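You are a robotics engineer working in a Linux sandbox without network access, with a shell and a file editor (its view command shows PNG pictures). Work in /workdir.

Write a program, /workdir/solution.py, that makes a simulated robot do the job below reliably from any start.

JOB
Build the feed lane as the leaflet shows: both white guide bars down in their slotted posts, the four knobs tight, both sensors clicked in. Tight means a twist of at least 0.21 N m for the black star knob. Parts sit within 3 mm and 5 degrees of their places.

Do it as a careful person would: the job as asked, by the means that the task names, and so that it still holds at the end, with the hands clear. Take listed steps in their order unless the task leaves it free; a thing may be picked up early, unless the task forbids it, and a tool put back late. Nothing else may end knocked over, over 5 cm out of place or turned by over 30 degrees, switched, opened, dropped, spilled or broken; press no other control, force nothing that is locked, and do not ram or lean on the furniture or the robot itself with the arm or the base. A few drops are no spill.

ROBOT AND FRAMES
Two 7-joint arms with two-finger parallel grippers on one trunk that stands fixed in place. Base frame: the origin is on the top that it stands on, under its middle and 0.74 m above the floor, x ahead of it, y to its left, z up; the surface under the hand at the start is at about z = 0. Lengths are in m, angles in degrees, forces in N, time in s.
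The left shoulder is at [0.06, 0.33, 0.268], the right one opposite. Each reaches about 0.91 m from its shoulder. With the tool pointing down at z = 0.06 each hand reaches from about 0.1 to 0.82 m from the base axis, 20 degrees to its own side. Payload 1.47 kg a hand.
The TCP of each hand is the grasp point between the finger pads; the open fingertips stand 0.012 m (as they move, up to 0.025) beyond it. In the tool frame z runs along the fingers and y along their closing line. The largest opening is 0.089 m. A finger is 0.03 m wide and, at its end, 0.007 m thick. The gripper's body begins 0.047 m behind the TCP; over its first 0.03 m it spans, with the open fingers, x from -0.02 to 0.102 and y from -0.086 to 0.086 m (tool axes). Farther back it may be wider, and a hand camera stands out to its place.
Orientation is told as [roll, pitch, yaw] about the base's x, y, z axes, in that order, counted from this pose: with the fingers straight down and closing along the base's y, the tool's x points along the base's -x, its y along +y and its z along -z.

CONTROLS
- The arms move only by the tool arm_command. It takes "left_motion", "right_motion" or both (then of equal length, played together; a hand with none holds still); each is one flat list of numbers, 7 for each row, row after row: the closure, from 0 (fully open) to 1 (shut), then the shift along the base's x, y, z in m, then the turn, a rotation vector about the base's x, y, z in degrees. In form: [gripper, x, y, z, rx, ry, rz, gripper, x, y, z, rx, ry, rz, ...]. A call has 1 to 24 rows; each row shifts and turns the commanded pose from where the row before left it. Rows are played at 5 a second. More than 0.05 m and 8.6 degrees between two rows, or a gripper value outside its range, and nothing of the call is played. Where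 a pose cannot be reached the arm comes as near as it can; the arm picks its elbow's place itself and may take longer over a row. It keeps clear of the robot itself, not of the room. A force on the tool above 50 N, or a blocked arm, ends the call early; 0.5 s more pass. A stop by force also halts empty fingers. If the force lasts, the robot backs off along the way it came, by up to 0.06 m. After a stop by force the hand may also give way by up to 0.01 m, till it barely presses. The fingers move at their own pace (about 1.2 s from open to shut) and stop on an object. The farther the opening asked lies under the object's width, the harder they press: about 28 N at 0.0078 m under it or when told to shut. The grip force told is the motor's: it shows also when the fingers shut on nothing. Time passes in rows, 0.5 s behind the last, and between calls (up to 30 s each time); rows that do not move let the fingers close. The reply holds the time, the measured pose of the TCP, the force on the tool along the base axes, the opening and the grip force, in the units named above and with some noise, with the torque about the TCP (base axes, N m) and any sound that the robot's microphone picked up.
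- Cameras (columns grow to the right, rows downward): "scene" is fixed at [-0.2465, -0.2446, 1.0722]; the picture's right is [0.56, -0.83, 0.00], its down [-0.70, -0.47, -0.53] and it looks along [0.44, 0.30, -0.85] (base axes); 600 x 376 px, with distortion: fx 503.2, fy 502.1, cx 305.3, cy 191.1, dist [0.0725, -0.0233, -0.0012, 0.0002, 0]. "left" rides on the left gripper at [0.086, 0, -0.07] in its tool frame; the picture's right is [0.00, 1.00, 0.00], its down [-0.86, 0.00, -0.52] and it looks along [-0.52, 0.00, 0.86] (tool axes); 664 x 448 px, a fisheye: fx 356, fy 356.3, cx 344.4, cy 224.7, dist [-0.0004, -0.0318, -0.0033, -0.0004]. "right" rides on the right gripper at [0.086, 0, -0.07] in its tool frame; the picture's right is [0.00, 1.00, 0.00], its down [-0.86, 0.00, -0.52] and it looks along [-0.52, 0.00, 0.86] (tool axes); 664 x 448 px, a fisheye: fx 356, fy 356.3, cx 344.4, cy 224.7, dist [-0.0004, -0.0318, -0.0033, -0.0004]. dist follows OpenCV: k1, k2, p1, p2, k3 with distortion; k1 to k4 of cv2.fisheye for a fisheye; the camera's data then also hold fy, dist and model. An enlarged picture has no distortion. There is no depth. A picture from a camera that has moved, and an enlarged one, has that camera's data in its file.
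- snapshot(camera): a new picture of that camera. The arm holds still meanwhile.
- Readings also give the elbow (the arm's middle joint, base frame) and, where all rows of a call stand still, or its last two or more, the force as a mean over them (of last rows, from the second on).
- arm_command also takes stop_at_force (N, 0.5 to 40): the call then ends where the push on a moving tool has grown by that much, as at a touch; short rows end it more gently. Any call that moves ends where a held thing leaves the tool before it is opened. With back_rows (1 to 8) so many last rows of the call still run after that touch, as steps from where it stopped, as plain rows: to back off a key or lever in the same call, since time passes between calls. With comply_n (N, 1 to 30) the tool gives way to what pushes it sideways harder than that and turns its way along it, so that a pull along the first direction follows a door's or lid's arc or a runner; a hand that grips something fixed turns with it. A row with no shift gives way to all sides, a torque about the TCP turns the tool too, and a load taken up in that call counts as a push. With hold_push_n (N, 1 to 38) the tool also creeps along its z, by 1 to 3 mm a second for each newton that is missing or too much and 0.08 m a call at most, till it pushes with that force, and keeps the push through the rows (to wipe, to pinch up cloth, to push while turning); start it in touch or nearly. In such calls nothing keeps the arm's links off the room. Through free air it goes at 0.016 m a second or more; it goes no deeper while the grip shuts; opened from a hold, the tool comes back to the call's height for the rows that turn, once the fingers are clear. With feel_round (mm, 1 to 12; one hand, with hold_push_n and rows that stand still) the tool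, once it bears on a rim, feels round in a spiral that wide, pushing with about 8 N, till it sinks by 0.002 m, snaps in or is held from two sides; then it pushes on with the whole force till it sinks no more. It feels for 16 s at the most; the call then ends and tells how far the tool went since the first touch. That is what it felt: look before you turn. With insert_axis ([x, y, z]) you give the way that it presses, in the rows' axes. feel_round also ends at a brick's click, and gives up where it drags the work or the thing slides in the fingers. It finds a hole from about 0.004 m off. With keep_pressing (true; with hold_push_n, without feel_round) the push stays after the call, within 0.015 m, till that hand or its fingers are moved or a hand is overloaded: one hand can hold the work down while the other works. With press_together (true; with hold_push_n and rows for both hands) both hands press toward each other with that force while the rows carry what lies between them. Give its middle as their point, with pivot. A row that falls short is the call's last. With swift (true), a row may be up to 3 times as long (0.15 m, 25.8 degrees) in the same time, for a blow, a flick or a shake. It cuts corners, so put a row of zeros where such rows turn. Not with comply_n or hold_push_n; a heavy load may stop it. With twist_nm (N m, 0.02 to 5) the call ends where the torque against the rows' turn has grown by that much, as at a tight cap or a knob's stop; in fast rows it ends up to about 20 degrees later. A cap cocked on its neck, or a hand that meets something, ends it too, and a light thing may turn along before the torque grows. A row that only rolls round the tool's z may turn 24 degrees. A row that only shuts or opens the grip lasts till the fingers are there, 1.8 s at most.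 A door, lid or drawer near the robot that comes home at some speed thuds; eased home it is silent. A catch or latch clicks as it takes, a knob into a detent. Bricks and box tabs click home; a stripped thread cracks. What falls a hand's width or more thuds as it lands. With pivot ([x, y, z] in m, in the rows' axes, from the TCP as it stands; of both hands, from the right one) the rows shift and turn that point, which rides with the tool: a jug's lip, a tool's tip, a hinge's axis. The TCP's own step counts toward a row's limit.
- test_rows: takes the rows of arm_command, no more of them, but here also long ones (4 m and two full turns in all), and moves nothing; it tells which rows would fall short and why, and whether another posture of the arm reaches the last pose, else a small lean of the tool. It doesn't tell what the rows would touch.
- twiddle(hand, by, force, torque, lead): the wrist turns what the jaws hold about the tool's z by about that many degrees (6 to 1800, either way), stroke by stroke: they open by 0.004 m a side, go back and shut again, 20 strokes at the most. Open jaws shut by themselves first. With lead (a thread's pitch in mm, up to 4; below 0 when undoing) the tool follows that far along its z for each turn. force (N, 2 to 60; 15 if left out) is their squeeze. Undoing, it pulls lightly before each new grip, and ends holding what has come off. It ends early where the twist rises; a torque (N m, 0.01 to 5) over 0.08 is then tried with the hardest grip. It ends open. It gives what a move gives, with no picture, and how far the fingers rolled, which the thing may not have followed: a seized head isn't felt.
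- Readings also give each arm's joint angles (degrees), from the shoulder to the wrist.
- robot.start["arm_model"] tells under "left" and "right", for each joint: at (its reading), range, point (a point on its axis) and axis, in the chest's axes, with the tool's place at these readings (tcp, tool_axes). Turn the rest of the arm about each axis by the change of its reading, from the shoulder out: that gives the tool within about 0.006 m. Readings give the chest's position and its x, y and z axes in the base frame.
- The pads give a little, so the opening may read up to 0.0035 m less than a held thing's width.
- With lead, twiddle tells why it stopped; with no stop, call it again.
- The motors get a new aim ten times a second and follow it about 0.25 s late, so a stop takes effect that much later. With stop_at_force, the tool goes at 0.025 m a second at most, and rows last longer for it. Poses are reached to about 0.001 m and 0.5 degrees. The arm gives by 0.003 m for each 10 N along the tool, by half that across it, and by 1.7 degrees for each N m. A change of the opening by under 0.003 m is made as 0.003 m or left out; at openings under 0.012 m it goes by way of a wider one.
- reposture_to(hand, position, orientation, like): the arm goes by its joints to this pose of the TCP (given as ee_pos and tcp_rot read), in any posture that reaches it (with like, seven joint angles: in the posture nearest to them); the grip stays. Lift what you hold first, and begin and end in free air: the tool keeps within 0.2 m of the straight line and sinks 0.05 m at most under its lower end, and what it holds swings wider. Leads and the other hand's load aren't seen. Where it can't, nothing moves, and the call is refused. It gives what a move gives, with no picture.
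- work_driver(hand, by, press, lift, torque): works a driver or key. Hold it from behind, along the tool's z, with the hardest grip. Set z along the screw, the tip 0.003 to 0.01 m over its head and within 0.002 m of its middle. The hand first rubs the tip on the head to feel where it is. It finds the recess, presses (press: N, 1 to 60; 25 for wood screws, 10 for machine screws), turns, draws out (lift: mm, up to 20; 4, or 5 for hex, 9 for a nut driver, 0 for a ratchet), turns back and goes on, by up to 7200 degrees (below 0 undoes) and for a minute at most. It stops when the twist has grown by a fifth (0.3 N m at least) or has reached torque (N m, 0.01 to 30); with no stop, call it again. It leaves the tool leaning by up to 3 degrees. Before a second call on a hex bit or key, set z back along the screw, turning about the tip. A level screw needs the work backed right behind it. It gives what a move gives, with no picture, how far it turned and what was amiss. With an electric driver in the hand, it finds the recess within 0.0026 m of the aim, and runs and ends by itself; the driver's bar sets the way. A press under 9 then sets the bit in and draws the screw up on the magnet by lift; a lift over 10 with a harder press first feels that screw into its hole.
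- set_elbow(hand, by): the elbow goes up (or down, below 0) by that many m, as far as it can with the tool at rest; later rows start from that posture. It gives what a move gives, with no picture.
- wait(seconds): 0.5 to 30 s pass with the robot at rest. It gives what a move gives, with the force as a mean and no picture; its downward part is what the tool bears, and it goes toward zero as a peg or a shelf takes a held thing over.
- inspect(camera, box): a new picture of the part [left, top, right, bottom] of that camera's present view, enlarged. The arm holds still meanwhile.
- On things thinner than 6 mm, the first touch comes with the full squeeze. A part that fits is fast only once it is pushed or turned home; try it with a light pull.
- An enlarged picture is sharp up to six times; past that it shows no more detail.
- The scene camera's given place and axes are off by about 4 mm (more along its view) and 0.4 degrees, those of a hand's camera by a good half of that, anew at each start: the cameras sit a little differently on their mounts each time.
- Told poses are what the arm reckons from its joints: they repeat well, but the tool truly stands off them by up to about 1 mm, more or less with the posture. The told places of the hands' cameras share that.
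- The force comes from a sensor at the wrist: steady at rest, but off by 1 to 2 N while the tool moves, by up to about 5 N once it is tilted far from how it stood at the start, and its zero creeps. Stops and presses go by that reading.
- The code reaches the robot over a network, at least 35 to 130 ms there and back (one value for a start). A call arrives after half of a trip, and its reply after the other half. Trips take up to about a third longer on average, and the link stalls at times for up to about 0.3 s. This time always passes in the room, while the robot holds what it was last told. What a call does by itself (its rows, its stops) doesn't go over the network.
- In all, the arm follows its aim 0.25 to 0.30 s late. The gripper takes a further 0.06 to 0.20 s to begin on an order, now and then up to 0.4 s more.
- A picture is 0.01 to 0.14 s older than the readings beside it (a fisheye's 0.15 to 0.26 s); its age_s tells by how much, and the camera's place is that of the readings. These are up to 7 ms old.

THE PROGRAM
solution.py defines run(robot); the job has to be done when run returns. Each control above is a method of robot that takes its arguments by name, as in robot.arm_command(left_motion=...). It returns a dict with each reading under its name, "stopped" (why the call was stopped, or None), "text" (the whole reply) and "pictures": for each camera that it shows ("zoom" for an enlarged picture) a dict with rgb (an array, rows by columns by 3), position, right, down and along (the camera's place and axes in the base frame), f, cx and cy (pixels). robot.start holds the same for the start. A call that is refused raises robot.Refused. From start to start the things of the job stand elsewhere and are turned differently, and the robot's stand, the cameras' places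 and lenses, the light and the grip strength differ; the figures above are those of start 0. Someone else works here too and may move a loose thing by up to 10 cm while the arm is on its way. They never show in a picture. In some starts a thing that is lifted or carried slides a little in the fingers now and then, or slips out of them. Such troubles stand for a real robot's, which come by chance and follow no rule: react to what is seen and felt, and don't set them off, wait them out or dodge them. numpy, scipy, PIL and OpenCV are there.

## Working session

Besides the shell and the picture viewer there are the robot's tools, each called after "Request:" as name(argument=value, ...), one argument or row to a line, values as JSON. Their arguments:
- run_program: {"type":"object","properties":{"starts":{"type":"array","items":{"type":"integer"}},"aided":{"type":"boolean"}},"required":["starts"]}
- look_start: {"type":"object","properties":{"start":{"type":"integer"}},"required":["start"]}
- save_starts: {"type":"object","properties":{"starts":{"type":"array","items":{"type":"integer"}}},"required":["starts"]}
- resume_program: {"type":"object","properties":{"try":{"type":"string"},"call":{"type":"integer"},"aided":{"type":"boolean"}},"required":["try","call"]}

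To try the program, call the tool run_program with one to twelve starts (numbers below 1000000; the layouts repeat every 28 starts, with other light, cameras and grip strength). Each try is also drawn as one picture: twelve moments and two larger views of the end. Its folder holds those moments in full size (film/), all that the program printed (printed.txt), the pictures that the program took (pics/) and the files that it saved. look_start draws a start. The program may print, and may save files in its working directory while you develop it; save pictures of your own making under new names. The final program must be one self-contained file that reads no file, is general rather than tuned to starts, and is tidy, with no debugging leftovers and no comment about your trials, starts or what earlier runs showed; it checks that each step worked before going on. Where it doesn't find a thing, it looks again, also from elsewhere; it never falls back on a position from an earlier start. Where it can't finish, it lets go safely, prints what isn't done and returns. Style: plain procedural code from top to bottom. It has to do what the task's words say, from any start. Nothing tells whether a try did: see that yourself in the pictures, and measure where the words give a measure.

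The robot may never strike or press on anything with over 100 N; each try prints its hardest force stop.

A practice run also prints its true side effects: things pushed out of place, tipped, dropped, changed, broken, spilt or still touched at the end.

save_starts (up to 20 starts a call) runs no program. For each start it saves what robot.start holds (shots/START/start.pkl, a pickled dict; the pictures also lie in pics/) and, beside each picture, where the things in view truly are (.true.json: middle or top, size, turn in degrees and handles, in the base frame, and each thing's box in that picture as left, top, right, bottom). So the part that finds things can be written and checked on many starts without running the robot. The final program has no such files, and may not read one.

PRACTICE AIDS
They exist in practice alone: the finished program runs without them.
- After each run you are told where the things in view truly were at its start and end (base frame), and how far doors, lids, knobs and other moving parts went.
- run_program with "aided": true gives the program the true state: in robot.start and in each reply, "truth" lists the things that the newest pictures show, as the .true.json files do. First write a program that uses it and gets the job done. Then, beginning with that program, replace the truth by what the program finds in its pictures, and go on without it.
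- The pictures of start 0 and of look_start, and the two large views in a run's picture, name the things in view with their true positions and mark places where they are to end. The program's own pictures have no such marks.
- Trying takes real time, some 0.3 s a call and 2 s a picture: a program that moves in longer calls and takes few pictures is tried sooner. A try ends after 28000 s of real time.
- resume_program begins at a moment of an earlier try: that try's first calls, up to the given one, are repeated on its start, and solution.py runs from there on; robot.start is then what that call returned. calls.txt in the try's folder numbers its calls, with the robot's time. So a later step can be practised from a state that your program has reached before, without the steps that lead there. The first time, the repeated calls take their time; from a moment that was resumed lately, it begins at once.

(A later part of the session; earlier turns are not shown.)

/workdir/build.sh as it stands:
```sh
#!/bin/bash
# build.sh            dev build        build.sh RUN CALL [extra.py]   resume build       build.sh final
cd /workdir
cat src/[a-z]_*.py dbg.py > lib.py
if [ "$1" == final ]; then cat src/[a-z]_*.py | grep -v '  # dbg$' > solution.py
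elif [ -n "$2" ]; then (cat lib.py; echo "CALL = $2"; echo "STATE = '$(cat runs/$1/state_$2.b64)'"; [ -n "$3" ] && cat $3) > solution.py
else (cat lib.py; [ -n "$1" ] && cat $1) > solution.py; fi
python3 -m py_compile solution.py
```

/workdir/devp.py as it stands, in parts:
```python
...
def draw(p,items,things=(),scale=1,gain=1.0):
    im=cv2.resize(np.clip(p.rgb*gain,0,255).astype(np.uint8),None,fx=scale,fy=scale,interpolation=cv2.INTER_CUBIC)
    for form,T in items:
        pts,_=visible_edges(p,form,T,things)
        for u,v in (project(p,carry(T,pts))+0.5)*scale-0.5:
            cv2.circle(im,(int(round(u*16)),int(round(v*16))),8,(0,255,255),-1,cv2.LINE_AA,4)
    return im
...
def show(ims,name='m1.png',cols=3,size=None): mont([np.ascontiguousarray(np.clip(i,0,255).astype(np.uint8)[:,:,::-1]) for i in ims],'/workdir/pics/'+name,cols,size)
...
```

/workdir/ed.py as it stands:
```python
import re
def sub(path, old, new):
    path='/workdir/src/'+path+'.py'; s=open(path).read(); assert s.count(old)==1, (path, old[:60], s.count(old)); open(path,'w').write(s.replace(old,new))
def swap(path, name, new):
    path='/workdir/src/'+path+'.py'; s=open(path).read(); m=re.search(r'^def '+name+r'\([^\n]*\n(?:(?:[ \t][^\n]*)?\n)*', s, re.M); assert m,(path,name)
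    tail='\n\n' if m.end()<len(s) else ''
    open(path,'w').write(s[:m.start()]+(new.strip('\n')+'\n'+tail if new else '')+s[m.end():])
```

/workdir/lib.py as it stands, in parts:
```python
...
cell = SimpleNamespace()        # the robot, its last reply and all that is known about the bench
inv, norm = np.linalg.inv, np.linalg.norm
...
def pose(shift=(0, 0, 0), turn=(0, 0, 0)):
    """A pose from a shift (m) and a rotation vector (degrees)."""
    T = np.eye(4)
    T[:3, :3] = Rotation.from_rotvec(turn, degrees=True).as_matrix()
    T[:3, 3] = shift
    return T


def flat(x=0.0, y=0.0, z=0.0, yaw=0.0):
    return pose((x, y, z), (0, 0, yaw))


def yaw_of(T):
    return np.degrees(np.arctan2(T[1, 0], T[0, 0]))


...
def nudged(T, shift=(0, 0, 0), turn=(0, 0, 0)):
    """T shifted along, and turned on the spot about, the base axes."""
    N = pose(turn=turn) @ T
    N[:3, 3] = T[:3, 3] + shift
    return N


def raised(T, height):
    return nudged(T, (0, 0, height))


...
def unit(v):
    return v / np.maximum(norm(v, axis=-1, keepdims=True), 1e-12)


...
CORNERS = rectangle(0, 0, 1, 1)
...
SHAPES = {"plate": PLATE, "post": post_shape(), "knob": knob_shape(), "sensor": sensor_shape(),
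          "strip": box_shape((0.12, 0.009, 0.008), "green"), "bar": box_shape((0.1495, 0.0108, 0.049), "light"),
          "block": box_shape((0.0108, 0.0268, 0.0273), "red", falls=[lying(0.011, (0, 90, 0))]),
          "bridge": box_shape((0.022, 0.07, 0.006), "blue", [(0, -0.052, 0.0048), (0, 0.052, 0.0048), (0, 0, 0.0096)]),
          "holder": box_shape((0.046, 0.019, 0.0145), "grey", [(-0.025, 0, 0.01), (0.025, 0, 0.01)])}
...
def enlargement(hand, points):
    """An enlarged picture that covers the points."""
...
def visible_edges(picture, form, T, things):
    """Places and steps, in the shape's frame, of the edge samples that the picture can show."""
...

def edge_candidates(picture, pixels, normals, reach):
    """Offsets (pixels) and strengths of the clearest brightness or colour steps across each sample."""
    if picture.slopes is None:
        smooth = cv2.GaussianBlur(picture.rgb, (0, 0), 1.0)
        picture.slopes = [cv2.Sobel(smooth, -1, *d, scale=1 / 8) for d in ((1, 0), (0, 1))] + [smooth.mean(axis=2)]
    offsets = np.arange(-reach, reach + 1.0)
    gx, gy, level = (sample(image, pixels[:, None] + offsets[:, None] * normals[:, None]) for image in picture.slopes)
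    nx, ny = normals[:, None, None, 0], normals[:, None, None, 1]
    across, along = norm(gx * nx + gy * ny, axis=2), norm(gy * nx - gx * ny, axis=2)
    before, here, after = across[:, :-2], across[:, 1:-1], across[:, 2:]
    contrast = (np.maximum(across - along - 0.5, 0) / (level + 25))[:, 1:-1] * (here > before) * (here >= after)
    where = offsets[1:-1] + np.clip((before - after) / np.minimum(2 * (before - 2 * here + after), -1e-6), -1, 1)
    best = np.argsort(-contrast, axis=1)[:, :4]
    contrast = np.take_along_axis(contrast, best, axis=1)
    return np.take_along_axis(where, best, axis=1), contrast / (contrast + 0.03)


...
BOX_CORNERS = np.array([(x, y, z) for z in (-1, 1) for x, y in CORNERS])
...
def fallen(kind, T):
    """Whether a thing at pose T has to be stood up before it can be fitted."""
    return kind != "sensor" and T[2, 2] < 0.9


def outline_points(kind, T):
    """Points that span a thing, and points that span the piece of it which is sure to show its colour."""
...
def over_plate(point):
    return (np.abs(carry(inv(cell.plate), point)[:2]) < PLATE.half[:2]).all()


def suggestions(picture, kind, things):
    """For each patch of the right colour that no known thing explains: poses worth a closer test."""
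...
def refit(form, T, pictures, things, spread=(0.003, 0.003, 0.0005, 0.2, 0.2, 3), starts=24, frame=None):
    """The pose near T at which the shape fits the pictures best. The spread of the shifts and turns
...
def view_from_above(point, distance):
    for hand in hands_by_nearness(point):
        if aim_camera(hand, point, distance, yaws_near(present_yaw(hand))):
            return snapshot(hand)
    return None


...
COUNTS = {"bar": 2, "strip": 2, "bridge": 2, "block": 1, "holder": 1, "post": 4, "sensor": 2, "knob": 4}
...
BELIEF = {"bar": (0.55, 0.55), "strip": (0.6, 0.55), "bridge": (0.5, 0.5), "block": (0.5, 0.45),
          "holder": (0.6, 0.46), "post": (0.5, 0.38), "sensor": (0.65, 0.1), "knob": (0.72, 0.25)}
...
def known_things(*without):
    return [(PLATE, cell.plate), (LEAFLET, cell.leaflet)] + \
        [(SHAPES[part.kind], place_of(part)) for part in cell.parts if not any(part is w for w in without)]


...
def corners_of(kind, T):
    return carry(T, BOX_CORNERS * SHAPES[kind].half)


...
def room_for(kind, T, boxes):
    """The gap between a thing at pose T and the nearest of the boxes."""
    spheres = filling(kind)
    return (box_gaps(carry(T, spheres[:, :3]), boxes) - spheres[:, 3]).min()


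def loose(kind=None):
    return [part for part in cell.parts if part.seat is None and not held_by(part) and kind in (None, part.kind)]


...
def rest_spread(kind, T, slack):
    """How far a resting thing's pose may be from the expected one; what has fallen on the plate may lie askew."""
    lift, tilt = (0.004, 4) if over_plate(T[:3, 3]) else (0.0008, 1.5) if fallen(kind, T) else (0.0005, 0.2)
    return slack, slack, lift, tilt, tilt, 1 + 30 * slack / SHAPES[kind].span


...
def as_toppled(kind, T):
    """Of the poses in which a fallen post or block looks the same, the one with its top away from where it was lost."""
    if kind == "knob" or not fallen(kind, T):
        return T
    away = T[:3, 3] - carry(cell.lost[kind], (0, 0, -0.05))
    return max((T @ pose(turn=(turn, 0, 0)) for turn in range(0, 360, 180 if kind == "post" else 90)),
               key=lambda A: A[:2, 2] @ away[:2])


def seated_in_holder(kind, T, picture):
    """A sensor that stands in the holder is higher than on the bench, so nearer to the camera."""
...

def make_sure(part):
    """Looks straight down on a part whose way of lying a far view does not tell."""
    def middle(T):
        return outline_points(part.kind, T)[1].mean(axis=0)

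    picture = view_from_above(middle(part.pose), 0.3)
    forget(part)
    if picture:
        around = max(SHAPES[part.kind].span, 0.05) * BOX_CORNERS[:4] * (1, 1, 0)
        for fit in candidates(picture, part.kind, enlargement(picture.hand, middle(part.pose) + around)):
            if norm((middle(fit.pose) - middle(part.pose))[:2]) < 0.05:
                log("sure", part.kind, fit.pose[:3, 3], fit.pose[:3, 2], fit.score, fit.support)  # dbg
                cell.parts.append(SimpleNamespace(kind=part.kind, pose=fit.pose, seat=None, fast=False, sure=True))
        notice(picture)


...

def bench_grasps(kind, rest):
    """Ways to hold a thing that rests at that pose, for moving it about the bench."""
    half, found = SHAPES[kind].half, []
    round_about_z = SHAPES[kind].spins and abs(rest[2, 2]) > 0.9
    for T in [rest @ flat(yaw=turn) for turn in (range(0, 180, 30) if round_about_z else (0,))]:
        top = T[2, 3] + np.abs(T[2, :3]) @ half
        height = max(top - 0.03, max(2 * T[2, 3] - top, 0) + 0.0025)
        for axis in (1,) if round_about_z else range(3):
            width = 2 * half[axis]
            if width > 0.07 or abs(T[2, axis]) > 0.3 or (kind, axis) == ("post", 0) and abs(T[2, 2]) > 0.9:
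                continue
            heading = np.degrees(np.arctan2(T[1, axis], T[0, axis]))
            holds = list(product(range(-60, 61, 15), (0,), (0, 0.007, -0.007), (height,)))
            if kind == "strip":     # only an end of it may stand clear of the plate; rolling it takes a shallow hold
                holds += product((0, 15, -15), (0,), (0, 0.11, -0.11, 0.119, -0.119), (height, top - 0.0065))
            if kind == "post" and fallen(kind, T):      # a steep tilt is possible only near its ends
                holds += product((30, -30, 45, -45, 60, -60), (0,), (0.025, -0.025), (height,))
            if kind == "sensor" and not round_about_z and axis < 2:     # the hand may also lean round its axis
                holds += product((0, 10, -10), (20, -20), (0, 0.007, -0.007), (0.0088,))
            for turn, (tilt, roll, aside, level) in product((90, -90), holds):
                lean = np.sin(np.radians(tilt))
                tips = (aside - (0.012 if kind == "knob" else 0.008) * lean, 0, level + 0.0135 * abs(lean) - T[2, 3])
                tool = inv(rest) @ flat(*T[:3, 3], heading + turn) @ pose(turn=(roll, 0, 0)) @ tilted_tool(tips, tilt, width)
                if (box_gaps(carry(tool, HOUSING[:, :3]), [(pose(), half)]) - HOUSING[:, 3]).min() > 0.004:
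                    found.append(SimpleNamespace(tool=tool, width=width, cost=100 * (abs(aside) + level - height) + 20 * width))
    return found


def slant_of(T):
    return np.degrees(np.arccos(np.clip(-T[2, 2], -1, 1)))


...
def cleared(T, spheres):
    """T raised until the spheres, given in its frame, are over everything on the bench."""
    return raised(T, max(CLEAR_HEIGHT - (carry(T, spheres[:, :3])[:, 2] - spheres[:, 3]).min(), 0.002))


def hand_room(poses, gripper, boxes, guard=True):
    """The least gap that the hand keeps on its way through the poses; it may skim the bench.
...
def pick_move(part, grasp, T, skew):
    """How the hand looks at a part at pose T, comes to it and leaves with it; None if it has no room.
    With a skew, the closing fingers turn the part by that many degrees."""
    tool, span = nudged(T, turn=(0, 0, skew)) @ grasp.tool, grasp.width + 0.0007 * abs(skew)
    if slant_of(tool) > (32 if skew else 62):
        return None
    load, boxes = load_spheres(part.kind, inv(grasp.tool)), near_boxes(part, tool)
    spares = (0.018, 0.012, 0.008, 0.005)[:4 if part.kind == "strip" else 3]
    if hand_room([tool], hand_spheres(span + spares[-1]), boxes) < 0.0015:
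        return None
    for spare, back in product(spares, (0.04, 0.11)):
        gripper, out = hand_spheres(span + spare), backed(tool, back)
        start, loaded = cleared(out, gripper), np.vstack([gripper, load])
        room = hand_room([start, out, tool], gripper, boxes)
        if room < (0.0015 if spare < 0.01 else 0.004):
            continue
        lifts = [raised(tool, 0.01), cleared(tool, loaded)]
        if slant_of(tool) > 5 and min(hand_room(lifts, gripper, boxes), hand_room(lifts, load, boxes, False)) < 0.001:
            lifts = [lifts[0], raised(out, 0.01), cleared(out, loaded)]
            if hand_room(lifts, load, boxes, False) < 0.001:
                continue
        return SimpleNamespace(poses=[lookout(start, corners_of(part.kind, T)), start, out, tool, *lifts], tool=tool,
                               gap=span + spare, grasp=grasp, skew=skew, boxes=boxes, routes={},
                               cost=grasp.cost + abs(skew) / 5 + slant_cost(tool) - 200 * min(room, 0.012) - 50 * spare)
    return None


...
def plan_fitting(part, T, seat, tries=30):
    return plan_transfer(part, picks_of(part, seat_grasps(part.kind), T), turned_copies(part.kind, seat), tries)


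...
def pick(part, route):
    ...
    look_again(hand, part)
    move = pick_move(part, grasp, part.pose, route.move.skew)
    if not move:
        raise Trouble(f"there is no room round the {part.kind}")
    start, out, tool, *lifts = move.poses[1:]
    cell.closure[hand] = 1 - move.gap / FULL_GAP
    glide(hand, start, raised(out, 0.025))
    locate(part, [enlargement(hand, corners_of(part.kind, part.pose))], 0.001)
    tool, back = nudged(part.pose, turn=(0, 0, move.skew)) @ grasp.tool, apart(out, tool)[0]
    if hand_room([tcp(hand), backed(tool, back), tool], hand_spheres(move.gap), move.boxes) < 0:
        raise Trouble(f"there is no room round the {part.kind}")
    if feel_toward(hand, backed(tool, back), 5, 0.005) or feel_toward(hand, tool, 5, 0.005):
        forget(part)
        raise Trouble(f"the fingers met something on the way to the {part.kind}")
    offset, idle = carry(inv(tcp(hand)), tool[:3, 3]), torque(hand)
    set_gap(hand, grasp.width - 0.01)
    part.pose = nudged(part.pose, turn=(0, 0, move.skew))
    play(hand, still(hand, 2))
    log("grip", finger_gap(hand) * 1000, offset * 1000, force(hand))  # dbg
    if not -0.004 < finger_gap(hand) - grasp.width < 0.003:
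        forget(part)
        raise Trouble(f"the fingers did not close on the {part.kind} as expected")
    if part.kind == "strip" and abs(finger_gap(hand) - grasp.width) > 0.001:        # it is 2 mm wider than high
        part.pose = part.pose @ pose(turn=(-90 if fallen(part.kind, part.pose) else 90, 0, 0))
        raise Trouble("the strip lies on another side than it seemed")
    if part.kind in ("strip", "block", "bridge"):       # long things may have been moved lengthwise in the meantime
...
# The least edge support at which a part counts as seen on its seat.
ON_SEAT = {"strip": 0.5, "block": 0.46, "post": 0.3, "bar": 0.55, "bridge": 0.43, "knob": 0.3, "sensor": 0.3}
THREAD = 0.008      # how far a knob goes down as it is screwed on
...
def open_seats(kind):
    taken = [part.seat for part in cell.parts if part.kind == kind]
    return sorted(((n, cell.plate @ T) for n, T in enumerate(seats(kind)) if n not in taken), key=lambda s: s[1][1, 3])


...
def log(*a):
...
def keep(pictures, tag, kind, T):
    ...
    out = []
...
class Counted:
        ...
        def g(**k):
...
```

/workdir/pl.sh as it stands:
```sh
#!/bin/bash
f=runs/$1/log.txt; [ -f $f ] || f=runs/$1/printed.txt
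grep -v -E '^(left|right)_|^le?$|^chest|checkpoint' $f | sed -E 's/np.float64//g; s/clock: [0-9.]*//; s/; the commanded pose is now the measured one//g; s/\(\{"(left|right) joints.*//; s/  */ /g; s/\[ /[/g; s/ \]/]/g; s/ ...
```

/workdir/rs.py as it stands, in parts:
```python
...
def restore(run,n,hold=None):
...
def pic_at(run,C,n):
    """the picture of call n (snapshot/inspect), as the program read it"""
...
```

Request:
run_program(
  starts=[97,65,54,46],
)

```text
start 97: the program ran to its end; ended at 1843 s after 810 calls; force stops 0; side effects: none; picture: runs/031_start97/film.png
truly, at the start (base frame, m): green slide strip middle [0.395, -0.112, 0.008], turned -96.0 degrees; white guide bar middle [0.314, 0.081, 0.05], turned -4.0 degrees; blue bridge middle [0.077, 0.129, 0.006], turned 128.0 degrees; green slide strip middle [0.457, -0.159, 0.008], turned 87.0 degrees; white guide bar middle [0.28, -0.395, 0.05], turned 3.0 degrees; blue bridge middle [0.438, -0.555, 0.006], turned 7.0 degrees; slotted post middle [0.276, 0.276, 0.052], turned 118.0 degrees; slotted post middle [0.172, -0.015, 0.052], turned 12.0 degrees; slotted post middle [0.246, -0.481, 0.052], turned 53.0 degrees; slotted post middle [0.169, -0.149, 0.052], turned -104.0 degrees; red stop block middle [0.537, 0.151, 0.028], turned 119.0 degrees; orange sensor middle [0.17, -0.319, 0.013], turned 136.0 degrees; orange sensor middle [0.369, -0.554, 0.013], turned 82.0 degrees; black star knob middle [0.479, 0.23, 0.012], turned 33.0 degrees; black star knob middle [0.218, 0.197, 0.012], turned 107.0 degrees; black star knob middle [0.349, -0.452, 0.012], turned 44.0 degrees
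truly, at the end (base frame, m): green slide strip middle [0.265, -0.149, 0.019], turned -90.0 degrees; white guide bar middle [0.233, -0.151, 0.066], turned -90.0 degrees; blue bridge middle [0.284, 0.016, 0.122], turned 89.0 degrees; green slide strip middle [0.305, -0.149, 0.019], turned 90.0 degrees; white guide bar middle [0.338, -0.15, 0.066], turned 90.0 degrees; blue bridge middle [0.286, -0.316, 0.122], turned -90.0 degrees; slotted post middle [0.233, 0.01, 0.063], turned 90.0 degrees; slotted post middle [0.337, 0.009, 0.063], turned 91.0 degrees; slotted post middle [0.338, -0.309, 0.063], turned -90.0 degrees; slotted post middle [0.233, -0.309, 0.063], turned -90.0 degrees; red stop block middle [0.286, -0.315, 0.039], turned 90.0 degrees; orange sensor middle [0.284, 0.016, 0.131], turned -150.0 degrees; orange sensor middle [0.286, -0.316, 0.131], turned -90.0 degrees; black star knob middle [0.233, 0.016, 0.14], turned 12.0 degrees; black star knob middle [0.337, 0.016, 0.14], turned 83.0 degrees; black star knob middle [0.233, -0.316, 0.14], turned 24.0 degrees
2 said; 810 calls; 188:Trouble: there is no room round the sensor. ['810:The feed lane is built.']

start 65: the program ran to its end; ended at 2047 s after 949 calls; force stops 0; side effects: none; picture: runs/031_start65/film.png
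truly, at the start (base frame, m): green slide strip middle [0.408, 0.03, 0.008], turned -84.0 degrees; white guide bar middle [0.375, 0.293, 0.05], turned 0.0 degrees; blue bridge middle [0.107, 0.462, 0.006], turned -110.0 degrees; green slide strip middle [0.463, 0.052, 0.008], turned -88.0 degrees; white guide bar middle [0.437, -0.218, 0.05], turned -1.0 degrees; blue bridge middle [0.283, -0.422, 0.006], turned -152.0 degrees; slotted post middle [0.516, 0.537, 0.052], turned 2.0 degrees; slotted post middle [0.283, 0.511, 0.052], turned 2.0 degrees; slotted post middle [0.391, -0.306, 0.052], turned -32.0 degrees; slotted post middle [0.516, -0.36, 0.052], turned -41.0 degrees; red stop block middle [0.161, 0.283, 0.028], turned 160.0 degrees; orange sensor middle [0.05, -0.232, 0.013], turned 166.0 degrees; orange sensor middle [0.281, -0.3, 0.013], turned -130.0 degrees; black star knob middle [0.441, 0.43, 0.012], turned -150.0 degrees; black star knob middle [0.252, 0.35, 0.012], turned 164.0 degrees; black star knob middle [0.052, -0.158, 0.012], turned 123.0 degrees
truly, at the end (base frame, m): green slide strip middle [0.265, 0.049, 0.019], turned -90.0 degrees; white guide bar middle [0.336, 0.049, 0.066], turned -90.0 degrees; blue bridge middle [0.285, 0.215, 0.122], turned 90.0 degrees; green slide strip middle [0.305, 0.05, 0.019], turned -90.0 degrees; white guide bar middle [0.233, 0.049, 0.066], turned -90.0 degrees; blue bridge middle [0.285, -0.115, 0.122], turned -90.0 degrees; slotted post middle [0.337, 0.209, 0.063], turned 89.0 degrees; slotted post middle [0.233, 0.209, 0.063], turned 90.0 degrees; slotted post middle [0.337, -0.11, 0.063], turned -90.0 degrees; slotted post middle [0.233, -0.109, 0.063], turned -91.0 degrees; red stop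 block middle [0.285, -0.115, 0.039], turned 90.0 degrees; orange sensor middle [0.285, -0.115, 0.131], turned 0.0 degrees; orange sensor middle [0.285, 0.215, 0.131], turned 125.0 degrees; black star knob middle [0.337, 0.216, 0.14], turned 174.0 degrees; black star knob middle [0.233, 0.216, 0.14], turned -148.0 degrees; black star knob middle [0.337, -0.116, 0.14], turned 97.0 degrees
5 said; 949 calls; 489:Trouble: the fingers did not close on the bridge as expected. | 621:Trouble: stopped in row 10 (left hand): the held thing left the to | 759:Trouble: stopped in row 9 (left hand): the held thing left the too | 861:Trouble: stopped in row 6 (right hand): the held thing left the to ['949:The feed lane is built.']

start 54: the program ran to its end; ended at 595 s after 429 calls; force stops 0; side effects: none; picture: runs/031_start54/film.png
truly, at the start (base frame, m): green slide strip middle [0.406, 0.047, 0.008], turned -92.0 degrees; white guide bar middle [0.344, 0.297, 0.05], turned -4.0 degrees; blue bridge middle [0.357, 0.484, 0.006], turned -149.0 degrees; green slide strip middle [0.457, 0.025, 0.008], turned -88.0 degrees; white guide bar middle [0.349, -0.188, 0.05], turned -3.0 degrees; blue bridge middle [0.543, -0.305, 0.006], turned 11.0 degrees; slotted post middle [0.097, 0.198, 0.052], turned 30.0 degrees; slotted post middle [0.337, 0.362, 0.052], turned 93.0 degrees; slotted post middle [0.081, -0.203, 0.052], turned 96.0 degrees; slotted post middle [0.218, -0.475, 0.052], turned -65.0 degrees; red stop block middle [0.442, 0.21, 0.028], turned -56.0 degrees; orange sensor middle [0.096, -0.135, 0.013], turned 161.0 degrees; orange sensor middle [0.181, -0.016, 0.013], turned -74.0 degrees; black star knob middle [0.468, 0.371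, 0.012], turned 176.0 degrees; black star knob middle [0.59, 0.418, 0.012], turned 22.0 degrees; black star knob middle [0.43, -0.259, 0.012], turned 149.0 degrees
truly, at the end (base frame, m): green slide strip middle [0.259, 0.035, 0.025], turned -94.0 degrees; white guide bar middle [0.344, 0.297, 0.05], turned -4.0 degrees; blue bridge middle [0.357, 0.484, 0.006], turned -149.0 degrees; green slide strip middle [0.304, 0.05, 0.019], turned -90.0 degrees; white guide bar middle [0.349, -0.188, 0.05], turned -3.0 degrees; blue bridge middle [0.543, -0.305, 0.006], turned 11.0 degrees; slotted post middle [0.097, 0.198, 0.052], turned 30.0 degrees; slotted post middle [0.337, 0.362, 0.052], turned 93.0 degrees; slotted post middle [0.081, -0.203, 0.052], turned 96.0 degrees; slotted post middle [0.218, -0.475, 0.052], turned -65.0 degrees; red stop block middle [0.442, 0.21, 0.028], turned -56.0 degrees; orange sensor middle [0.096, -0.135, 0.013], turned 161.0 degrees; orange sensor middle [0.181, -0.016, 0.013], turned -74.0 degrees; black star knob middle [0.468, 0.371, 0.012], turned 176.0 degrees; black star knob middle [0.59, 0.418, 0.012], turned 22.0 degrees; black star knob middle [0.43, -0.259, 0.012], turned 149.0 degrees
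3 said; 429 calls; 141:Trouble: the strip is not on its seat. | 423:Stopped: no further strip is to be seen. ['429:Not fitted: 1 of 2 strips, 1 of 1 blocks, 4 of 4 posts, 2 of 2 bars, 2 of 2 bridges, 4 of 4 knobs, 2 of 2 sensors.']

start 46: the program ran to its end; ended at 2040 s after 1065 calls; force stops 0; side effects: none; picture: runs/031_start46/film.png
truly, at the start (base frame, m): green slide strip middle [0.126, -0.146, 0.008], turned 114.0 degrees; white guide bar middle [0.355, -0.004, 0.05], turned 3.0 degrees; blue bridge middle [0.451, 0.067, 0.006], turned -95.0 degrees; green slide strip middle [0.418, -0.258, 0.008], turned -96.0 degrees; white guide bar middle [0.35, -0.505, 0.05], turned 0.0 degrees; blue bridge middle [0.634, -0.579, 0.006], turned 135.0 degrees; slotted post middle [0.419, 0.142, 0.052], turned 3.0 degrees; slotted post middle [0.214, 0.106, 0.052], turned -24.0 degrees; slotted post middle [0.251, -0.565, 0.052], turned 161.0 degrees; slotted post middle [0.068, -0.523, 0.052], turned -53.0 degrees; red stop block middle [0.414, -0.092, 0.028], turned 14.0 degrees; orange sensor middle [0.201, -0.635, 0.013], turned -105.0 degrees; orange sensor middle [0.401, -0.559, 0.013], turned 35.0 degrees; black star knob middle [0.034, -0.089, 0.012], turned 7.0 degrees; black star knob middle [0.34, 0.095, 0.012], turned -153.0 degrees; black star knob middle [0.434, -0.691, 0.012], turned 36.0 degrees
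truly, at the end (base frame, m): green slide strip middle [0.305, -0.249, 0.019], turned -90.0 degrees; white guide bar middle [0.336, -0.249, 0.066], turned 90.0 degrees; blue bridge middle [0.285, -0.083, 0.122], turned -90.0 degrees; green slide strip middle [0.265, -0.249, 0.019], turned -90.0 degrees; white guide bar middle [0.232, -0.25, 0.066], turned 90.0 degrees; blue bridge middle [0.285, -0.416, 0.122], turned 91.0 degrees; slotted post middle [0.337, -0.091, 0.063], turned 90.0 degrees; slotted post middle [0.233, -0.091, 0.063], turned 89.0 degrees; slotted post middle [0.233, -0.409, 0.063], turned -89.0 degrees; slotted post middle [0.337, -0.409, 0.063], turned -89.0 degrees; red stop block middle [0.286, -0.415, 0.039], turned 90.0 degrees; orange sensor middle [0.201, -0.635, 0.013], turned -105.0 degrees; orange sensor middle [0.401, -0.559, 0.013], turned 35.0 degrees; black star knob middle [0.004, -0.063, 0.012], turned 93.0 degrees; black star knob middle [0.337, -0.084, 0.14], turned -171.0 degrees; black star knob middle [0.233, -0.416, 0.14], turned 20.0 degrees
7 said; 1065 calls; 171:Trouble: stopped in row 10 (right hand): the held thing left the t | 194:Trouble: stopped in row 5 (right hand): the held thing left the to | 291:Trouble: stopped (right hand): the held thing left the tool; the c | 315:Trouble: stopped in row 5 (right hand): the held thing left the to | 808:Trou ['1065:Not fitted: 1 of 4 knobs, 2 of 2 sensors.']
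```

```bash
cd /workdir; ./pl.sh 031_start54 | awk -F'[][ ]' '$2>=118' | cut -c1-200 | head -30; echo; ./pl.sh 031_start46 | awk -F'[][ ]' '$2>=740' | grep -v -E 'pressed|  at| base | in hand|locate|twiddle' | cut -c1-200 | head -70; for s in 97 65 54 46; do grep -h 'seat \(post\|block\|strip\)' runs/031_start$s/log.txt | cut -c1-130; done
```

```text
[118 162s] locate strip [-.215 -.666 .633] [-.197 .009 .069] .755 [.564 .815] [.101 .053 .356]
[122 169s] grip 18.0 [-.11 -.196 -.291] [.51 -.33 .46]
[123 169s] locate strip [.544 .371 -.6] [-.029 -.001 .11] .743 [.598 .792] [.108 .097 .457]
[130 177s] <arm_command stopped: stopped in row 4 (left hand): the held thing left the tool>
[130 177s] <heard thud >
[130 178s] SHORT [42.5 -21.2 7.1 156.3 3.8 44.8 136.2] [-.16 .18 52.89] [.1 -.2 .2] {'heard': 'thud', 'stopped in row 4 (left hand)': 'the held thing left the tool'}
[131 180s] slipped over the seat
[141 187s] base [-1.52 .17 .15] [-.079 -.058 .019] .432 [.084 .104 .229]
[141 187s] base [-1.382 -.158 .124] [-.044 -.007 .034] .555 [.108 .154 .25]
[141 187s] seat strip [1.14 1.03 -9.78] [-.253 .4 .006] .439 [.161 .174 .321]
[141 187s] Trouble: the strip is not on its seat.
[146 194s] new strip [.257 .035 .031] .721 .558
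[156 209s] new strip [.261 .034 .02] .847 .696
[226 308s] new strip [.259 .045 .024] .62 .624
[347 485s] new strip [.26 .035 .025] .738 .554
[423 582s] Stopped: no further strip is to be seen.
[429 595s] Not fitted: 1 of 2 strips, 1 of 1 blocks, 4 of 4 posts, 2 of 2 bars, 2 of 2 bridges, 4 of 4 knobs, 2 of 2 sensors.
[429 595s] end 545 s real 50 s cpu

[745 1284s] seat knob [-.15 -.4 2.98] [.05 .202 -.] .572 [.206 .062 .274]
[745 1284s] reach right .0 .0 [-76.77 -54.2 55.35 154.54 44.97 70.74 155.17]
[756 1457s] seat knob [-.043 -.089 -.009] [-.119 .217 .] .49 [.212 .094 .307]
[756 1457s] plan knob left [.339 .096 .012] 2 .003 .0
[766 1473s] grip 32.0 [-.352 -.575 -.182] [.05 -.22 .72]
[775 1484s] sank 1.222 [-.2 -1.2 .3]
[776 1485s] at [-.193 .007 1.222]
[782 1489s] seat knob [.19 1.68 1.26] [.125 .194 .] .581 [.205 .063 .28]
[782 1489s] reach left .0 .0 [42.57 10.08 14.19 117.42 -3.1 52.83 -151.49]
[793 1664s] seat knob [.335 .038 .779] [.049 .188 .] .536 [.213 .075 .311]
[793 1664s] relay knob left [.032 -.088 .012] [.295 .036 .012] 1.0 15.0 1.427
[806 1692s] grip 27.5 [-.948 -.297 .781] [-.65 -.85 -.03]
[808 1693s] <arm_command stopped: stopped in row 7 (left hand): the held thing left the tool>
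[808 1695s] SHORT [55.2 9.1 35.3 120 2.4 65.6 29.5] [-.5 -.2 -72.28] [-.2 -.7 -.6] {'stopped in row 7 (left hand)': 'the held thing left the tool'}
[808 1695s] Trouble: stopped in row 7 (left hand): the held thing left the tool.
[819 1708s] new knob [.005 -.062 .014] .734 .256
[828 1720s] new knob [.007 -.064 .014] .729 .326
[844 1741s] new knob [.007 -.063 .014] .724 .29
[1061 2034s] Stopped: no further knob is to be seen.
[1065 2040s] Not fitted: 1 of 4 knobs, 2 of 2 sensors.
[1065 2040s] end 2568 s real 147 s cpu
[113 151s] seat strip [ 0.003  0.444 -0.143] [ 0.027 -1.43  -0.06 ] 0.729 [0.121 0.17  0.214]
[144 183s] seat strip [0.23  0.554 0.095] [-0.   -1.51  0.25] 0.728 [0.121 0.165 0.213]
[178 223s] seat block [0.523 0.036 0.305] [-0.05   0.067 -0.269] 0.54 [0.057 0.072 0.124]
[259 380s] seat post [0.35  0.112 0.231] [ 0.04  -0.041  1.086] 0.417 [0.063 0.055 0.157]
[295 447s] seat post [-0.554 -0.174  0.081] [-0.046  0.025  0.015] 0.345 [0.065 0.092 0.176]
[336 524s] seat post [-0.286 -0.282  0.178] [0.039 0.094 1.238] 0.487 [0.073 0.055 0.139]
[374 598s] seat post [-0.169  0.499  0.193] [ 0.059 -0.044  0.07 ] 0.533 [0.061 0.051 0.121]
[126 168s] seat strip [ 0.396 -0.204 -0.397] [-0.048  0.384  0.012] 0.706 [0.126 0.165 0.217]
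[157 205s] seat strip [0.619 0.236 0.186] [ 0.023 -1.211  0.125] 0.717 [0.123 0.176 0.215]
[221 294s] seat block [0.248 0.425 0.356] [ 0.089  0.005 -0.311] 0.532 [0.054 0.073 0.122]
[254 372s] seat post [-0.149 -0.284  0.334] [-0.279 -0.153 -0.315] 0.376 [0.073 0.053 0.152]
[286 416s] seat post [-0.085 -0.07   0.088] [-0.008  0.115  0.172] 0.558 [0.07  0.051 0.128]
[321 468s] seat post [ 0.375 -0.004 -0.283] [-0.07   0.045  0.345] 0.367 [0.082 0.102 0.179]
[356 528s] seat post [-0.027 -0.03   0.362] [ 0.031  0.044 -0.797] 0.501 [0.065 0.057 0.138]
[110 150s] seat strip [-0.677 -0.033 -0.096] [0.103 0.772 0.039] 0.719 [0.123 0.176 0.211]
[141 187s] seat strip [ 1.14  1.03 -9.78] [-0.253  0.4    0.006] 0.439 [0.161 0.174 0.321]
[117 164s] seat strip [ 0.381  0.473 -0.023] [-0.004 -1.128 -0.125] 0.724 [0.121 0.169 0.208]
[153 210s] seat strip [0.428 0.481 0.289] [ 0.07 -1.65  0.13] 0.745 [0.113 0.192 0.166]
[239 316s] seat block [ 0.515 -0.317  0.249] [-0.1    0.088  0.055] 0.516 [0.055 0.069 0.124]
[277 401s] seat post [-0.082  0.046  0.126] [-0.047  0.023  0.761] 0.428 [0.057 0.067 0.172]
[381 591s] seat post [ 0.115 -0.167  0.231] [-0.033  0.03  -0.796] 0.536 [0.075 0.053 0.138]
[414 639s] seat post [-0.054 -0.508  0.206] [-0.093  0.372  0.368] 0.377 [0.065 0.063 0.165]
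[487 747s] seat post [0.008 0.18  0.245] [-0.039  0.088  0.641] 0.382 [0.064 0.058 0.155]
```

```bash
cd /workdir; cat > t85.py <<'E'
from rs import *
run='031_start54'
C=restore(run,143)
print([(n,C[n][1]) for n in range(143,165) if C[n][1] in('snapshot','inspect')],cell.lost.keys())
ims=[]
for n in [n for n in range(143,165) if C[n][1]=='snapshot']:
    p,f=pic_at(run,C,n); z=pic_at(run,C,n+1)[0] if C[n+1][1]=='inspect' else None
    print(n,p.pose[:3,3]); things=known_things()
    for found in suggestions(p,'strip',things):
        print(' patch')
        for score,T in found:
            fit=refit(SHAPES['strip'],T,[z or p],things,rest_spread('strip',T,0.002+0.003*p.pose[2,3]),12)
            print('  ',round(score,2),T[:3,3],round(yaw_of(T)),round(T[2,2],1),'->',fit.pose[:3,3],round(yaw_of(fit.pose),1),fit.pose[2,:3],round(fit.support,2),fit.doubt[:3]*1000)
    ims+=[p.rgb]+([z.rgb] if z else [])
show(ims[:6],'m1.png',3,480)
E
OMP_NUM_THREADS=1 python3 t85.py
```

```text
[(146, 'snapshot'), (149, 'snapshot'), (150, 'inspect'), (156, 'snapshot'), (163, 'snapshot'), (164, 'inspect')] dict_keys(['strip'])
146 [0.264 0.133 0.401]
 patch
   0.72 [0.258 0.033 0.024] 88 1.0 -> [0.257 0.035 0.031] 86.5 [0.034 0.006 0.999] 0.56 [0.56  0.768 3.025]
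149 [0.257 0.097 0.333]
 patch
   0.6 [0.258 0.031 0.024] 88 1.0 -> [0.258 0.038 0.043] 86.6 [0.058 0.03  0.998] 0.56 [0.528 2.087 1.62 ]
156 [ 0.122 -0.05   0.342]
 patch
   0.85 [0.26  0.034 0.024] 88 1.0 -> [0.261 0.034 0.02 ] 87.3 [0.017 0.31  0.951] 0.7 [1.108 0.743 2.45 ]
163 [0.21  0.07  0.323]
 patch
   0.71 [0.258 0.033 0.024] 88 1.0 -> [0.257 0.034 0.026] 86.7 [-0.004  0.101  0.995] 0.52 [0.258 1.075 1.176]
```

View /workdir/pics/m1.png

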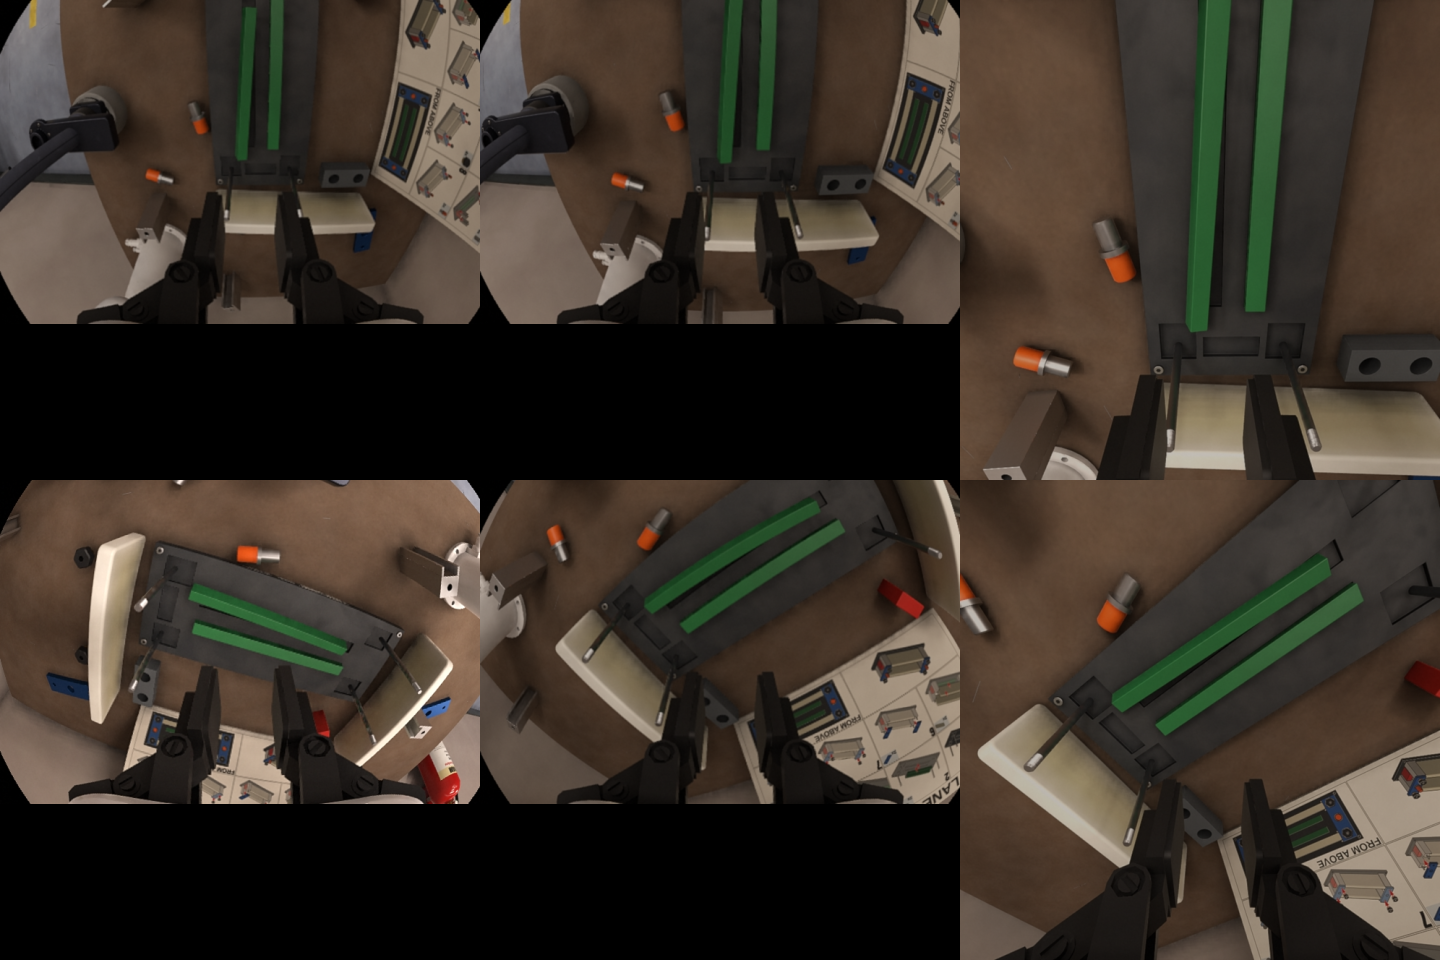

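```bash
cd /workdir; cat > p14.py <<'E'
from ed import *
sub('f_find', 'return kind != "sensor" and T[2, 2] < 0.9', 'return kind != "sensor" and T[2, 2] < 0.75')
swap('g_parts', 'candidates', '''
def may_lean(kind):
    """Whether a thing of this kind may have come to lie askew, on or against something."""
    return kind in cell.lost and not SHAPES[kind].spins


def solids_beside(kind):
    return cell.fixed[:2] + [(p.pose, SHAPES[p.kind].half) for p in loose() if (kind, p.kind) != ("sensor", "holder")]


def candidates(picture, kind, closer=None):
    """The things of one kind that the picture shows and that are not known yet."""
    form, things = SHAPES[kind], known_things()
    slack = 0.002 + 0.003 * picture.pose[2, 3]
    for found in suggestions(picture, kind, things):
        best, fits = max(score for score, _ in found), []
        least_score, least_support = np.multiply(BELIEF[kind], (0.95, 0.75) if may_lean(kind) else 1)
        for score, T in found:
            if score > max(best - 0.3 if kind == "sensor" else best - 0.2, least_score):
                spread = rest_spread(kind, T, slack)
                fit = refit(form, seated_in_holder(kind, T, picture), [closer or picture], things, spread, 12)
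                fit.score = score
                most_doubt, most_overlap = (0.002, 0.008) if over_plate(T[:3, 3]) else (0.0012, 0.004)
                if fit.support > least_support and max(fit.doubt[:2]) < most_doubt and \\
                        (may_lean(kind) or room_for(kind, fit.pose, solids_beside(kind)) > -most_overlap):
                    fits.append(fit)
        if fits:
            yield max(fits, key=lambda fit: fit.support + 0.5 * fit.score)
''')
swap('g_parts', 'notice', '''
def notice(picture, but=None):
    """Adds the things that are new in the picture."""
    for kind in COUNTS:
        for fit in candidates(picture, kind) if kind != but else ():
            log("new", kind, fit.pose[:3, 3], fit.score, fit.support)  # dbg
            sure = kind != "sensor" and kind not in cell.lost and fit.support > BELIEF[kind][1] + 0.04
            cell.parts.append(SimpleNamespace(kind=kind, pose=fit.pose, seat=None, fast=False, sure=sure))
''')
swap('g_parts', 'make_sure', '''
def fit_askew(kind, guesses, pictures):
    """The pose near one of the guesses, level or leaning, that fits pictures from several sides; None if none does."""
    form, things, fits = SHAPES[kind], known_things(), []
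    for T in guesses:
        fits.append(refit(form, T, pictures, things, rest_spread(kind, T, 0.003)))
        fits[-1].support += 0.04
        for lean in [(0, 0, 0), *(20 * np.vstack([np.eye(3), -np.eye(3)])[np.tile(np.abs(T[2, :3]) < 0.75, 2)])]:
            start = T @ pose(turn=lean)
            start = raised(start, (corners_of(kind, T)[:, 2].min() - corners_of(kind, start)[:, 2].min()))
            rough = refit(form, start, pictures, things, (0.006, 0.006, 0.008, 8, 8, 5), 100)
            fits.append(refit(form, rough.pose, pictures, things, (0.002, 0.002, 0.003, 3, 3, 2)))
    fits = [fit for fit in fits if room_for(kind, fit.pose, solids_beside(kind)) > -0.008 and
            corners_of(kind, fit.pose)[:, 2].min() > -0.004 and max(fit.doubt[:3]) < 0.0012]
    best = max(fits, key=lambda fit: fit.support * np.sqrt(fit.evidence), default=None)
    log("askew", kind, len(guesses), len(pictures), *([best.pose[:3, 3], best.pose[2, :3], best.support] if best else []))  # dbg
    return best if best and best.support > BELIEF[kind][1] else None


def make_sure(part):
    """Looks at a doubtful part from close by: from above and, if need be, from its sides."""
    def middle(T):
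        return outline_points(kind, T)[1].mean(axis=0)

    kind, form, leaning = part.kind, SHAPES[part.kind], may_lean(part.kind)
    spot, pictures, fits = middle(part.pose), [], []
    cell.parts = [p for p in cell.parts if p is not part]
    for aside in (0, 0), *(0.07 * CORNERS[[0, 2, 1, 3]]):
        picture = view_from_above(spot + (*aside, 0), np.clip(3.2 * form.span, 0.3, 0.42))
        if picture and len(visible_edges(picture, form, part.pose, known_things())[0]) > 0.15 * len(form.edges):
            pictures.append(picture)
            closer = enlargement(picture.hand, spot + max(form.span, 0.05) * BOX_CORNERS[:4] * (1, 1, 0))
            keep([picture, closer], "sure", kind, part.pose)  # dbg
            fits += [fit for fit in candidates(picture, kind, closer) if norm((middle(fit.pose) - spot)[:2]) < 0.05]
        if len(pictures) == 3 or fits and not leaning:
            break
    if leaning:
        guesses = [fit.pose for fit in fits] + [part.pose]
        fits = [fit_askew(kind, guesses, pictures)] if len(pictures) > 1 else []
    for fit in filter(None, fits):
        log("sure", kind, fit.pose[:3, 3], fit.pose[:3, 2], fit.support)  # dbg
        cell.parts.append(SimpleNamespace(kind=kind, pose=as_toppled(kind, fit.pose), seat=None, fast=False, sure=True))
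    for picture in pictures[:1]:
        notice(picture, but=kind)
''')
sub('g_parts', '''    if kind == "knob" or not fallen(kind, T):
        return T''', '''    if kind not in ("post", "block") or kind not in cell.lost or not fallen(kind, T):
        return T''')
sub('h_plan', '''def bench_grasps(kind, rest):''', '''def squared(kind, T, line):
    """An angular thing's pose once the fingers have closed on it along a line of its own, which they keep level."""
    way = T[:3, :3] @ line
    if SHAPES[kind].spins or abs(way[2]) > 0.67:
        return T
    return nudged(T, turn=np.degrees(np.arcsin(way[2])) * unit(np.cross((0, 0, 1), way)))


def as_gripped(kind, T, grasp, skew):
    return nudged(squared(kind, T, grasp.tool[:3, 1]), turn=(0, 0, skew))


def bench_grasps(kind, rest):''')
sub('h_plan', '''            width = 2 * half[axis]
            if width > 0.07 or abs(T[2, axis]) > 0.3 or (kind, axis) == ("post", 0) and abs(T[2, 2]) > 0.9:
                continue
''', '''            width, held = 2 * half[axis], squared(kind, rest, np.eye(3)[axis])
            if width > 0.07 or abs((held @ inv(rest) @ T)[2, axis]) > 0.3 or (kind, axis) == ("post", 0) and abs(T[2, 2]) > 0.9:
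                continue
''')
sub('h_plan', 'tool = inv(rest) @ flat(*T[:3, 3], heading + turn)', 'tool = inv(held) @ flat(*T[:3, 3], heading + turn)')
sub('h_plan', '''    tool, span = nudged(T, turn=(0, 0, skew)) @ grasp.tool, grasp.width + 0.0007 * abs(skew)
    if slant_of(tool) > (32 if skew else 62):
        return None
''', '''    tool = as_gripped(part.kind, T, grasp, skew) @ grasp.tool
    if slant_of(tool) > (32 if skew else 62):
        return None
    span = grasp.width + 2 * SHAPES[part.kind].half @ (np.abs(tool[:3, 1] @ T[:3, :3]) - np.abs(grasp.tool[:3, 1]))
''')
sub('h_plan', '''        if slant_of(tool) > 5 and min(hand_room(lifts, gripper, boxes), hand_room(lifts, load, boxes, False)) < 0.001:
            lifts = [lifts[0], raised(out, 0.01), cleared(out, loaded)]
            if hand_room(lifts, load, boxes, False) < 0.001:
                continue
''', '''        snug = min(0.001, room_for(part.kind, T, boxes) - 0.001)
        if slant_of(tool) > 5 and (hand_room(lifts, gripper, boxes) < 0.001 or hand_room(lifts, load, boxes, False) < snug):
            lifts = [lifts[0], raised(out, 0.01), cleared(out, loaded)]
            if hand_room(lifts, load, boxes, False) < snug:
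                continue
''')
sub('i_work', 'tool, back = nudged(part.pose, turn=(0, 0, move.skew)) @ grasp.tool,', 'tool, back = as_gripped(part.kind, part.pose, grasp, move.skew) @ grasp.tool,')
sub('i_work', '    part.pose = nudged(part.pose, turn=(0, 0, move.skew))\n', '    part.pose = as_gripped(part.kind, part.pose, grasp, move.skew)\n')
sub('i_work', '"post": 0.3,', '"post": 0.28,')
E
python3 p14.py; ./build.sh; cat > t86.py <<'E'
from rs import *
import time
run='031_start54'
C=restore(run,143)
ps=[pic_at(run,C,n)[0] for n in (146,156,163)]
gs=[f.pose for p in ps for f in candidates(p,'strip')]
print([g[:3,3] for g in gs])
t=time.time(); fit=fit_askew('strip',gs,ps); print(time.time()-t, fit.pose,fit.support,fit.doubt*1000)
show([draw(p,[(SHAPES['strip'],fit.pose)],known_things(),scale=2)[0:600,300:1000] for p in ps],'m1.png',3,520)
part=SimpleNamespace(kind='strip',pose=fit.pose,seat=None,fast=False,sure=True); cell.parts.append(part)
t=time.time(); plan=plan_fitting(part,part.pose,open_seats('strip')[0][1]); print(time.time()-t,plan and (plan.route.hand,plan.cost,plan.route.move.gap,plan.route.move.tool))
E
OMP_NUM_THREADS=1 python3 t86.py; tail -2 log.txt
```

```text
[array([0.257, 0.035, 0.031]), array([0.261, 0.034, 0.02 ]), array([0.257, 0.034, 0.026])]
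[0 223s] askew strip 3 3 [0.258 0.035 0.027] [-0.026  0.301  0.953] 0.515Traceback (most recent call last):
  File "/workdir/t86.py", line 8, in <module>
    t=time.time(); fit=fit_askew('strip',gs,ps); print(time.time()-t, fit.pose,fit.support,fit.doubt*1000)
                                                                      ^^^^^^^^
AttributeError: 'NoneType' object has no attribute 'pose'
```

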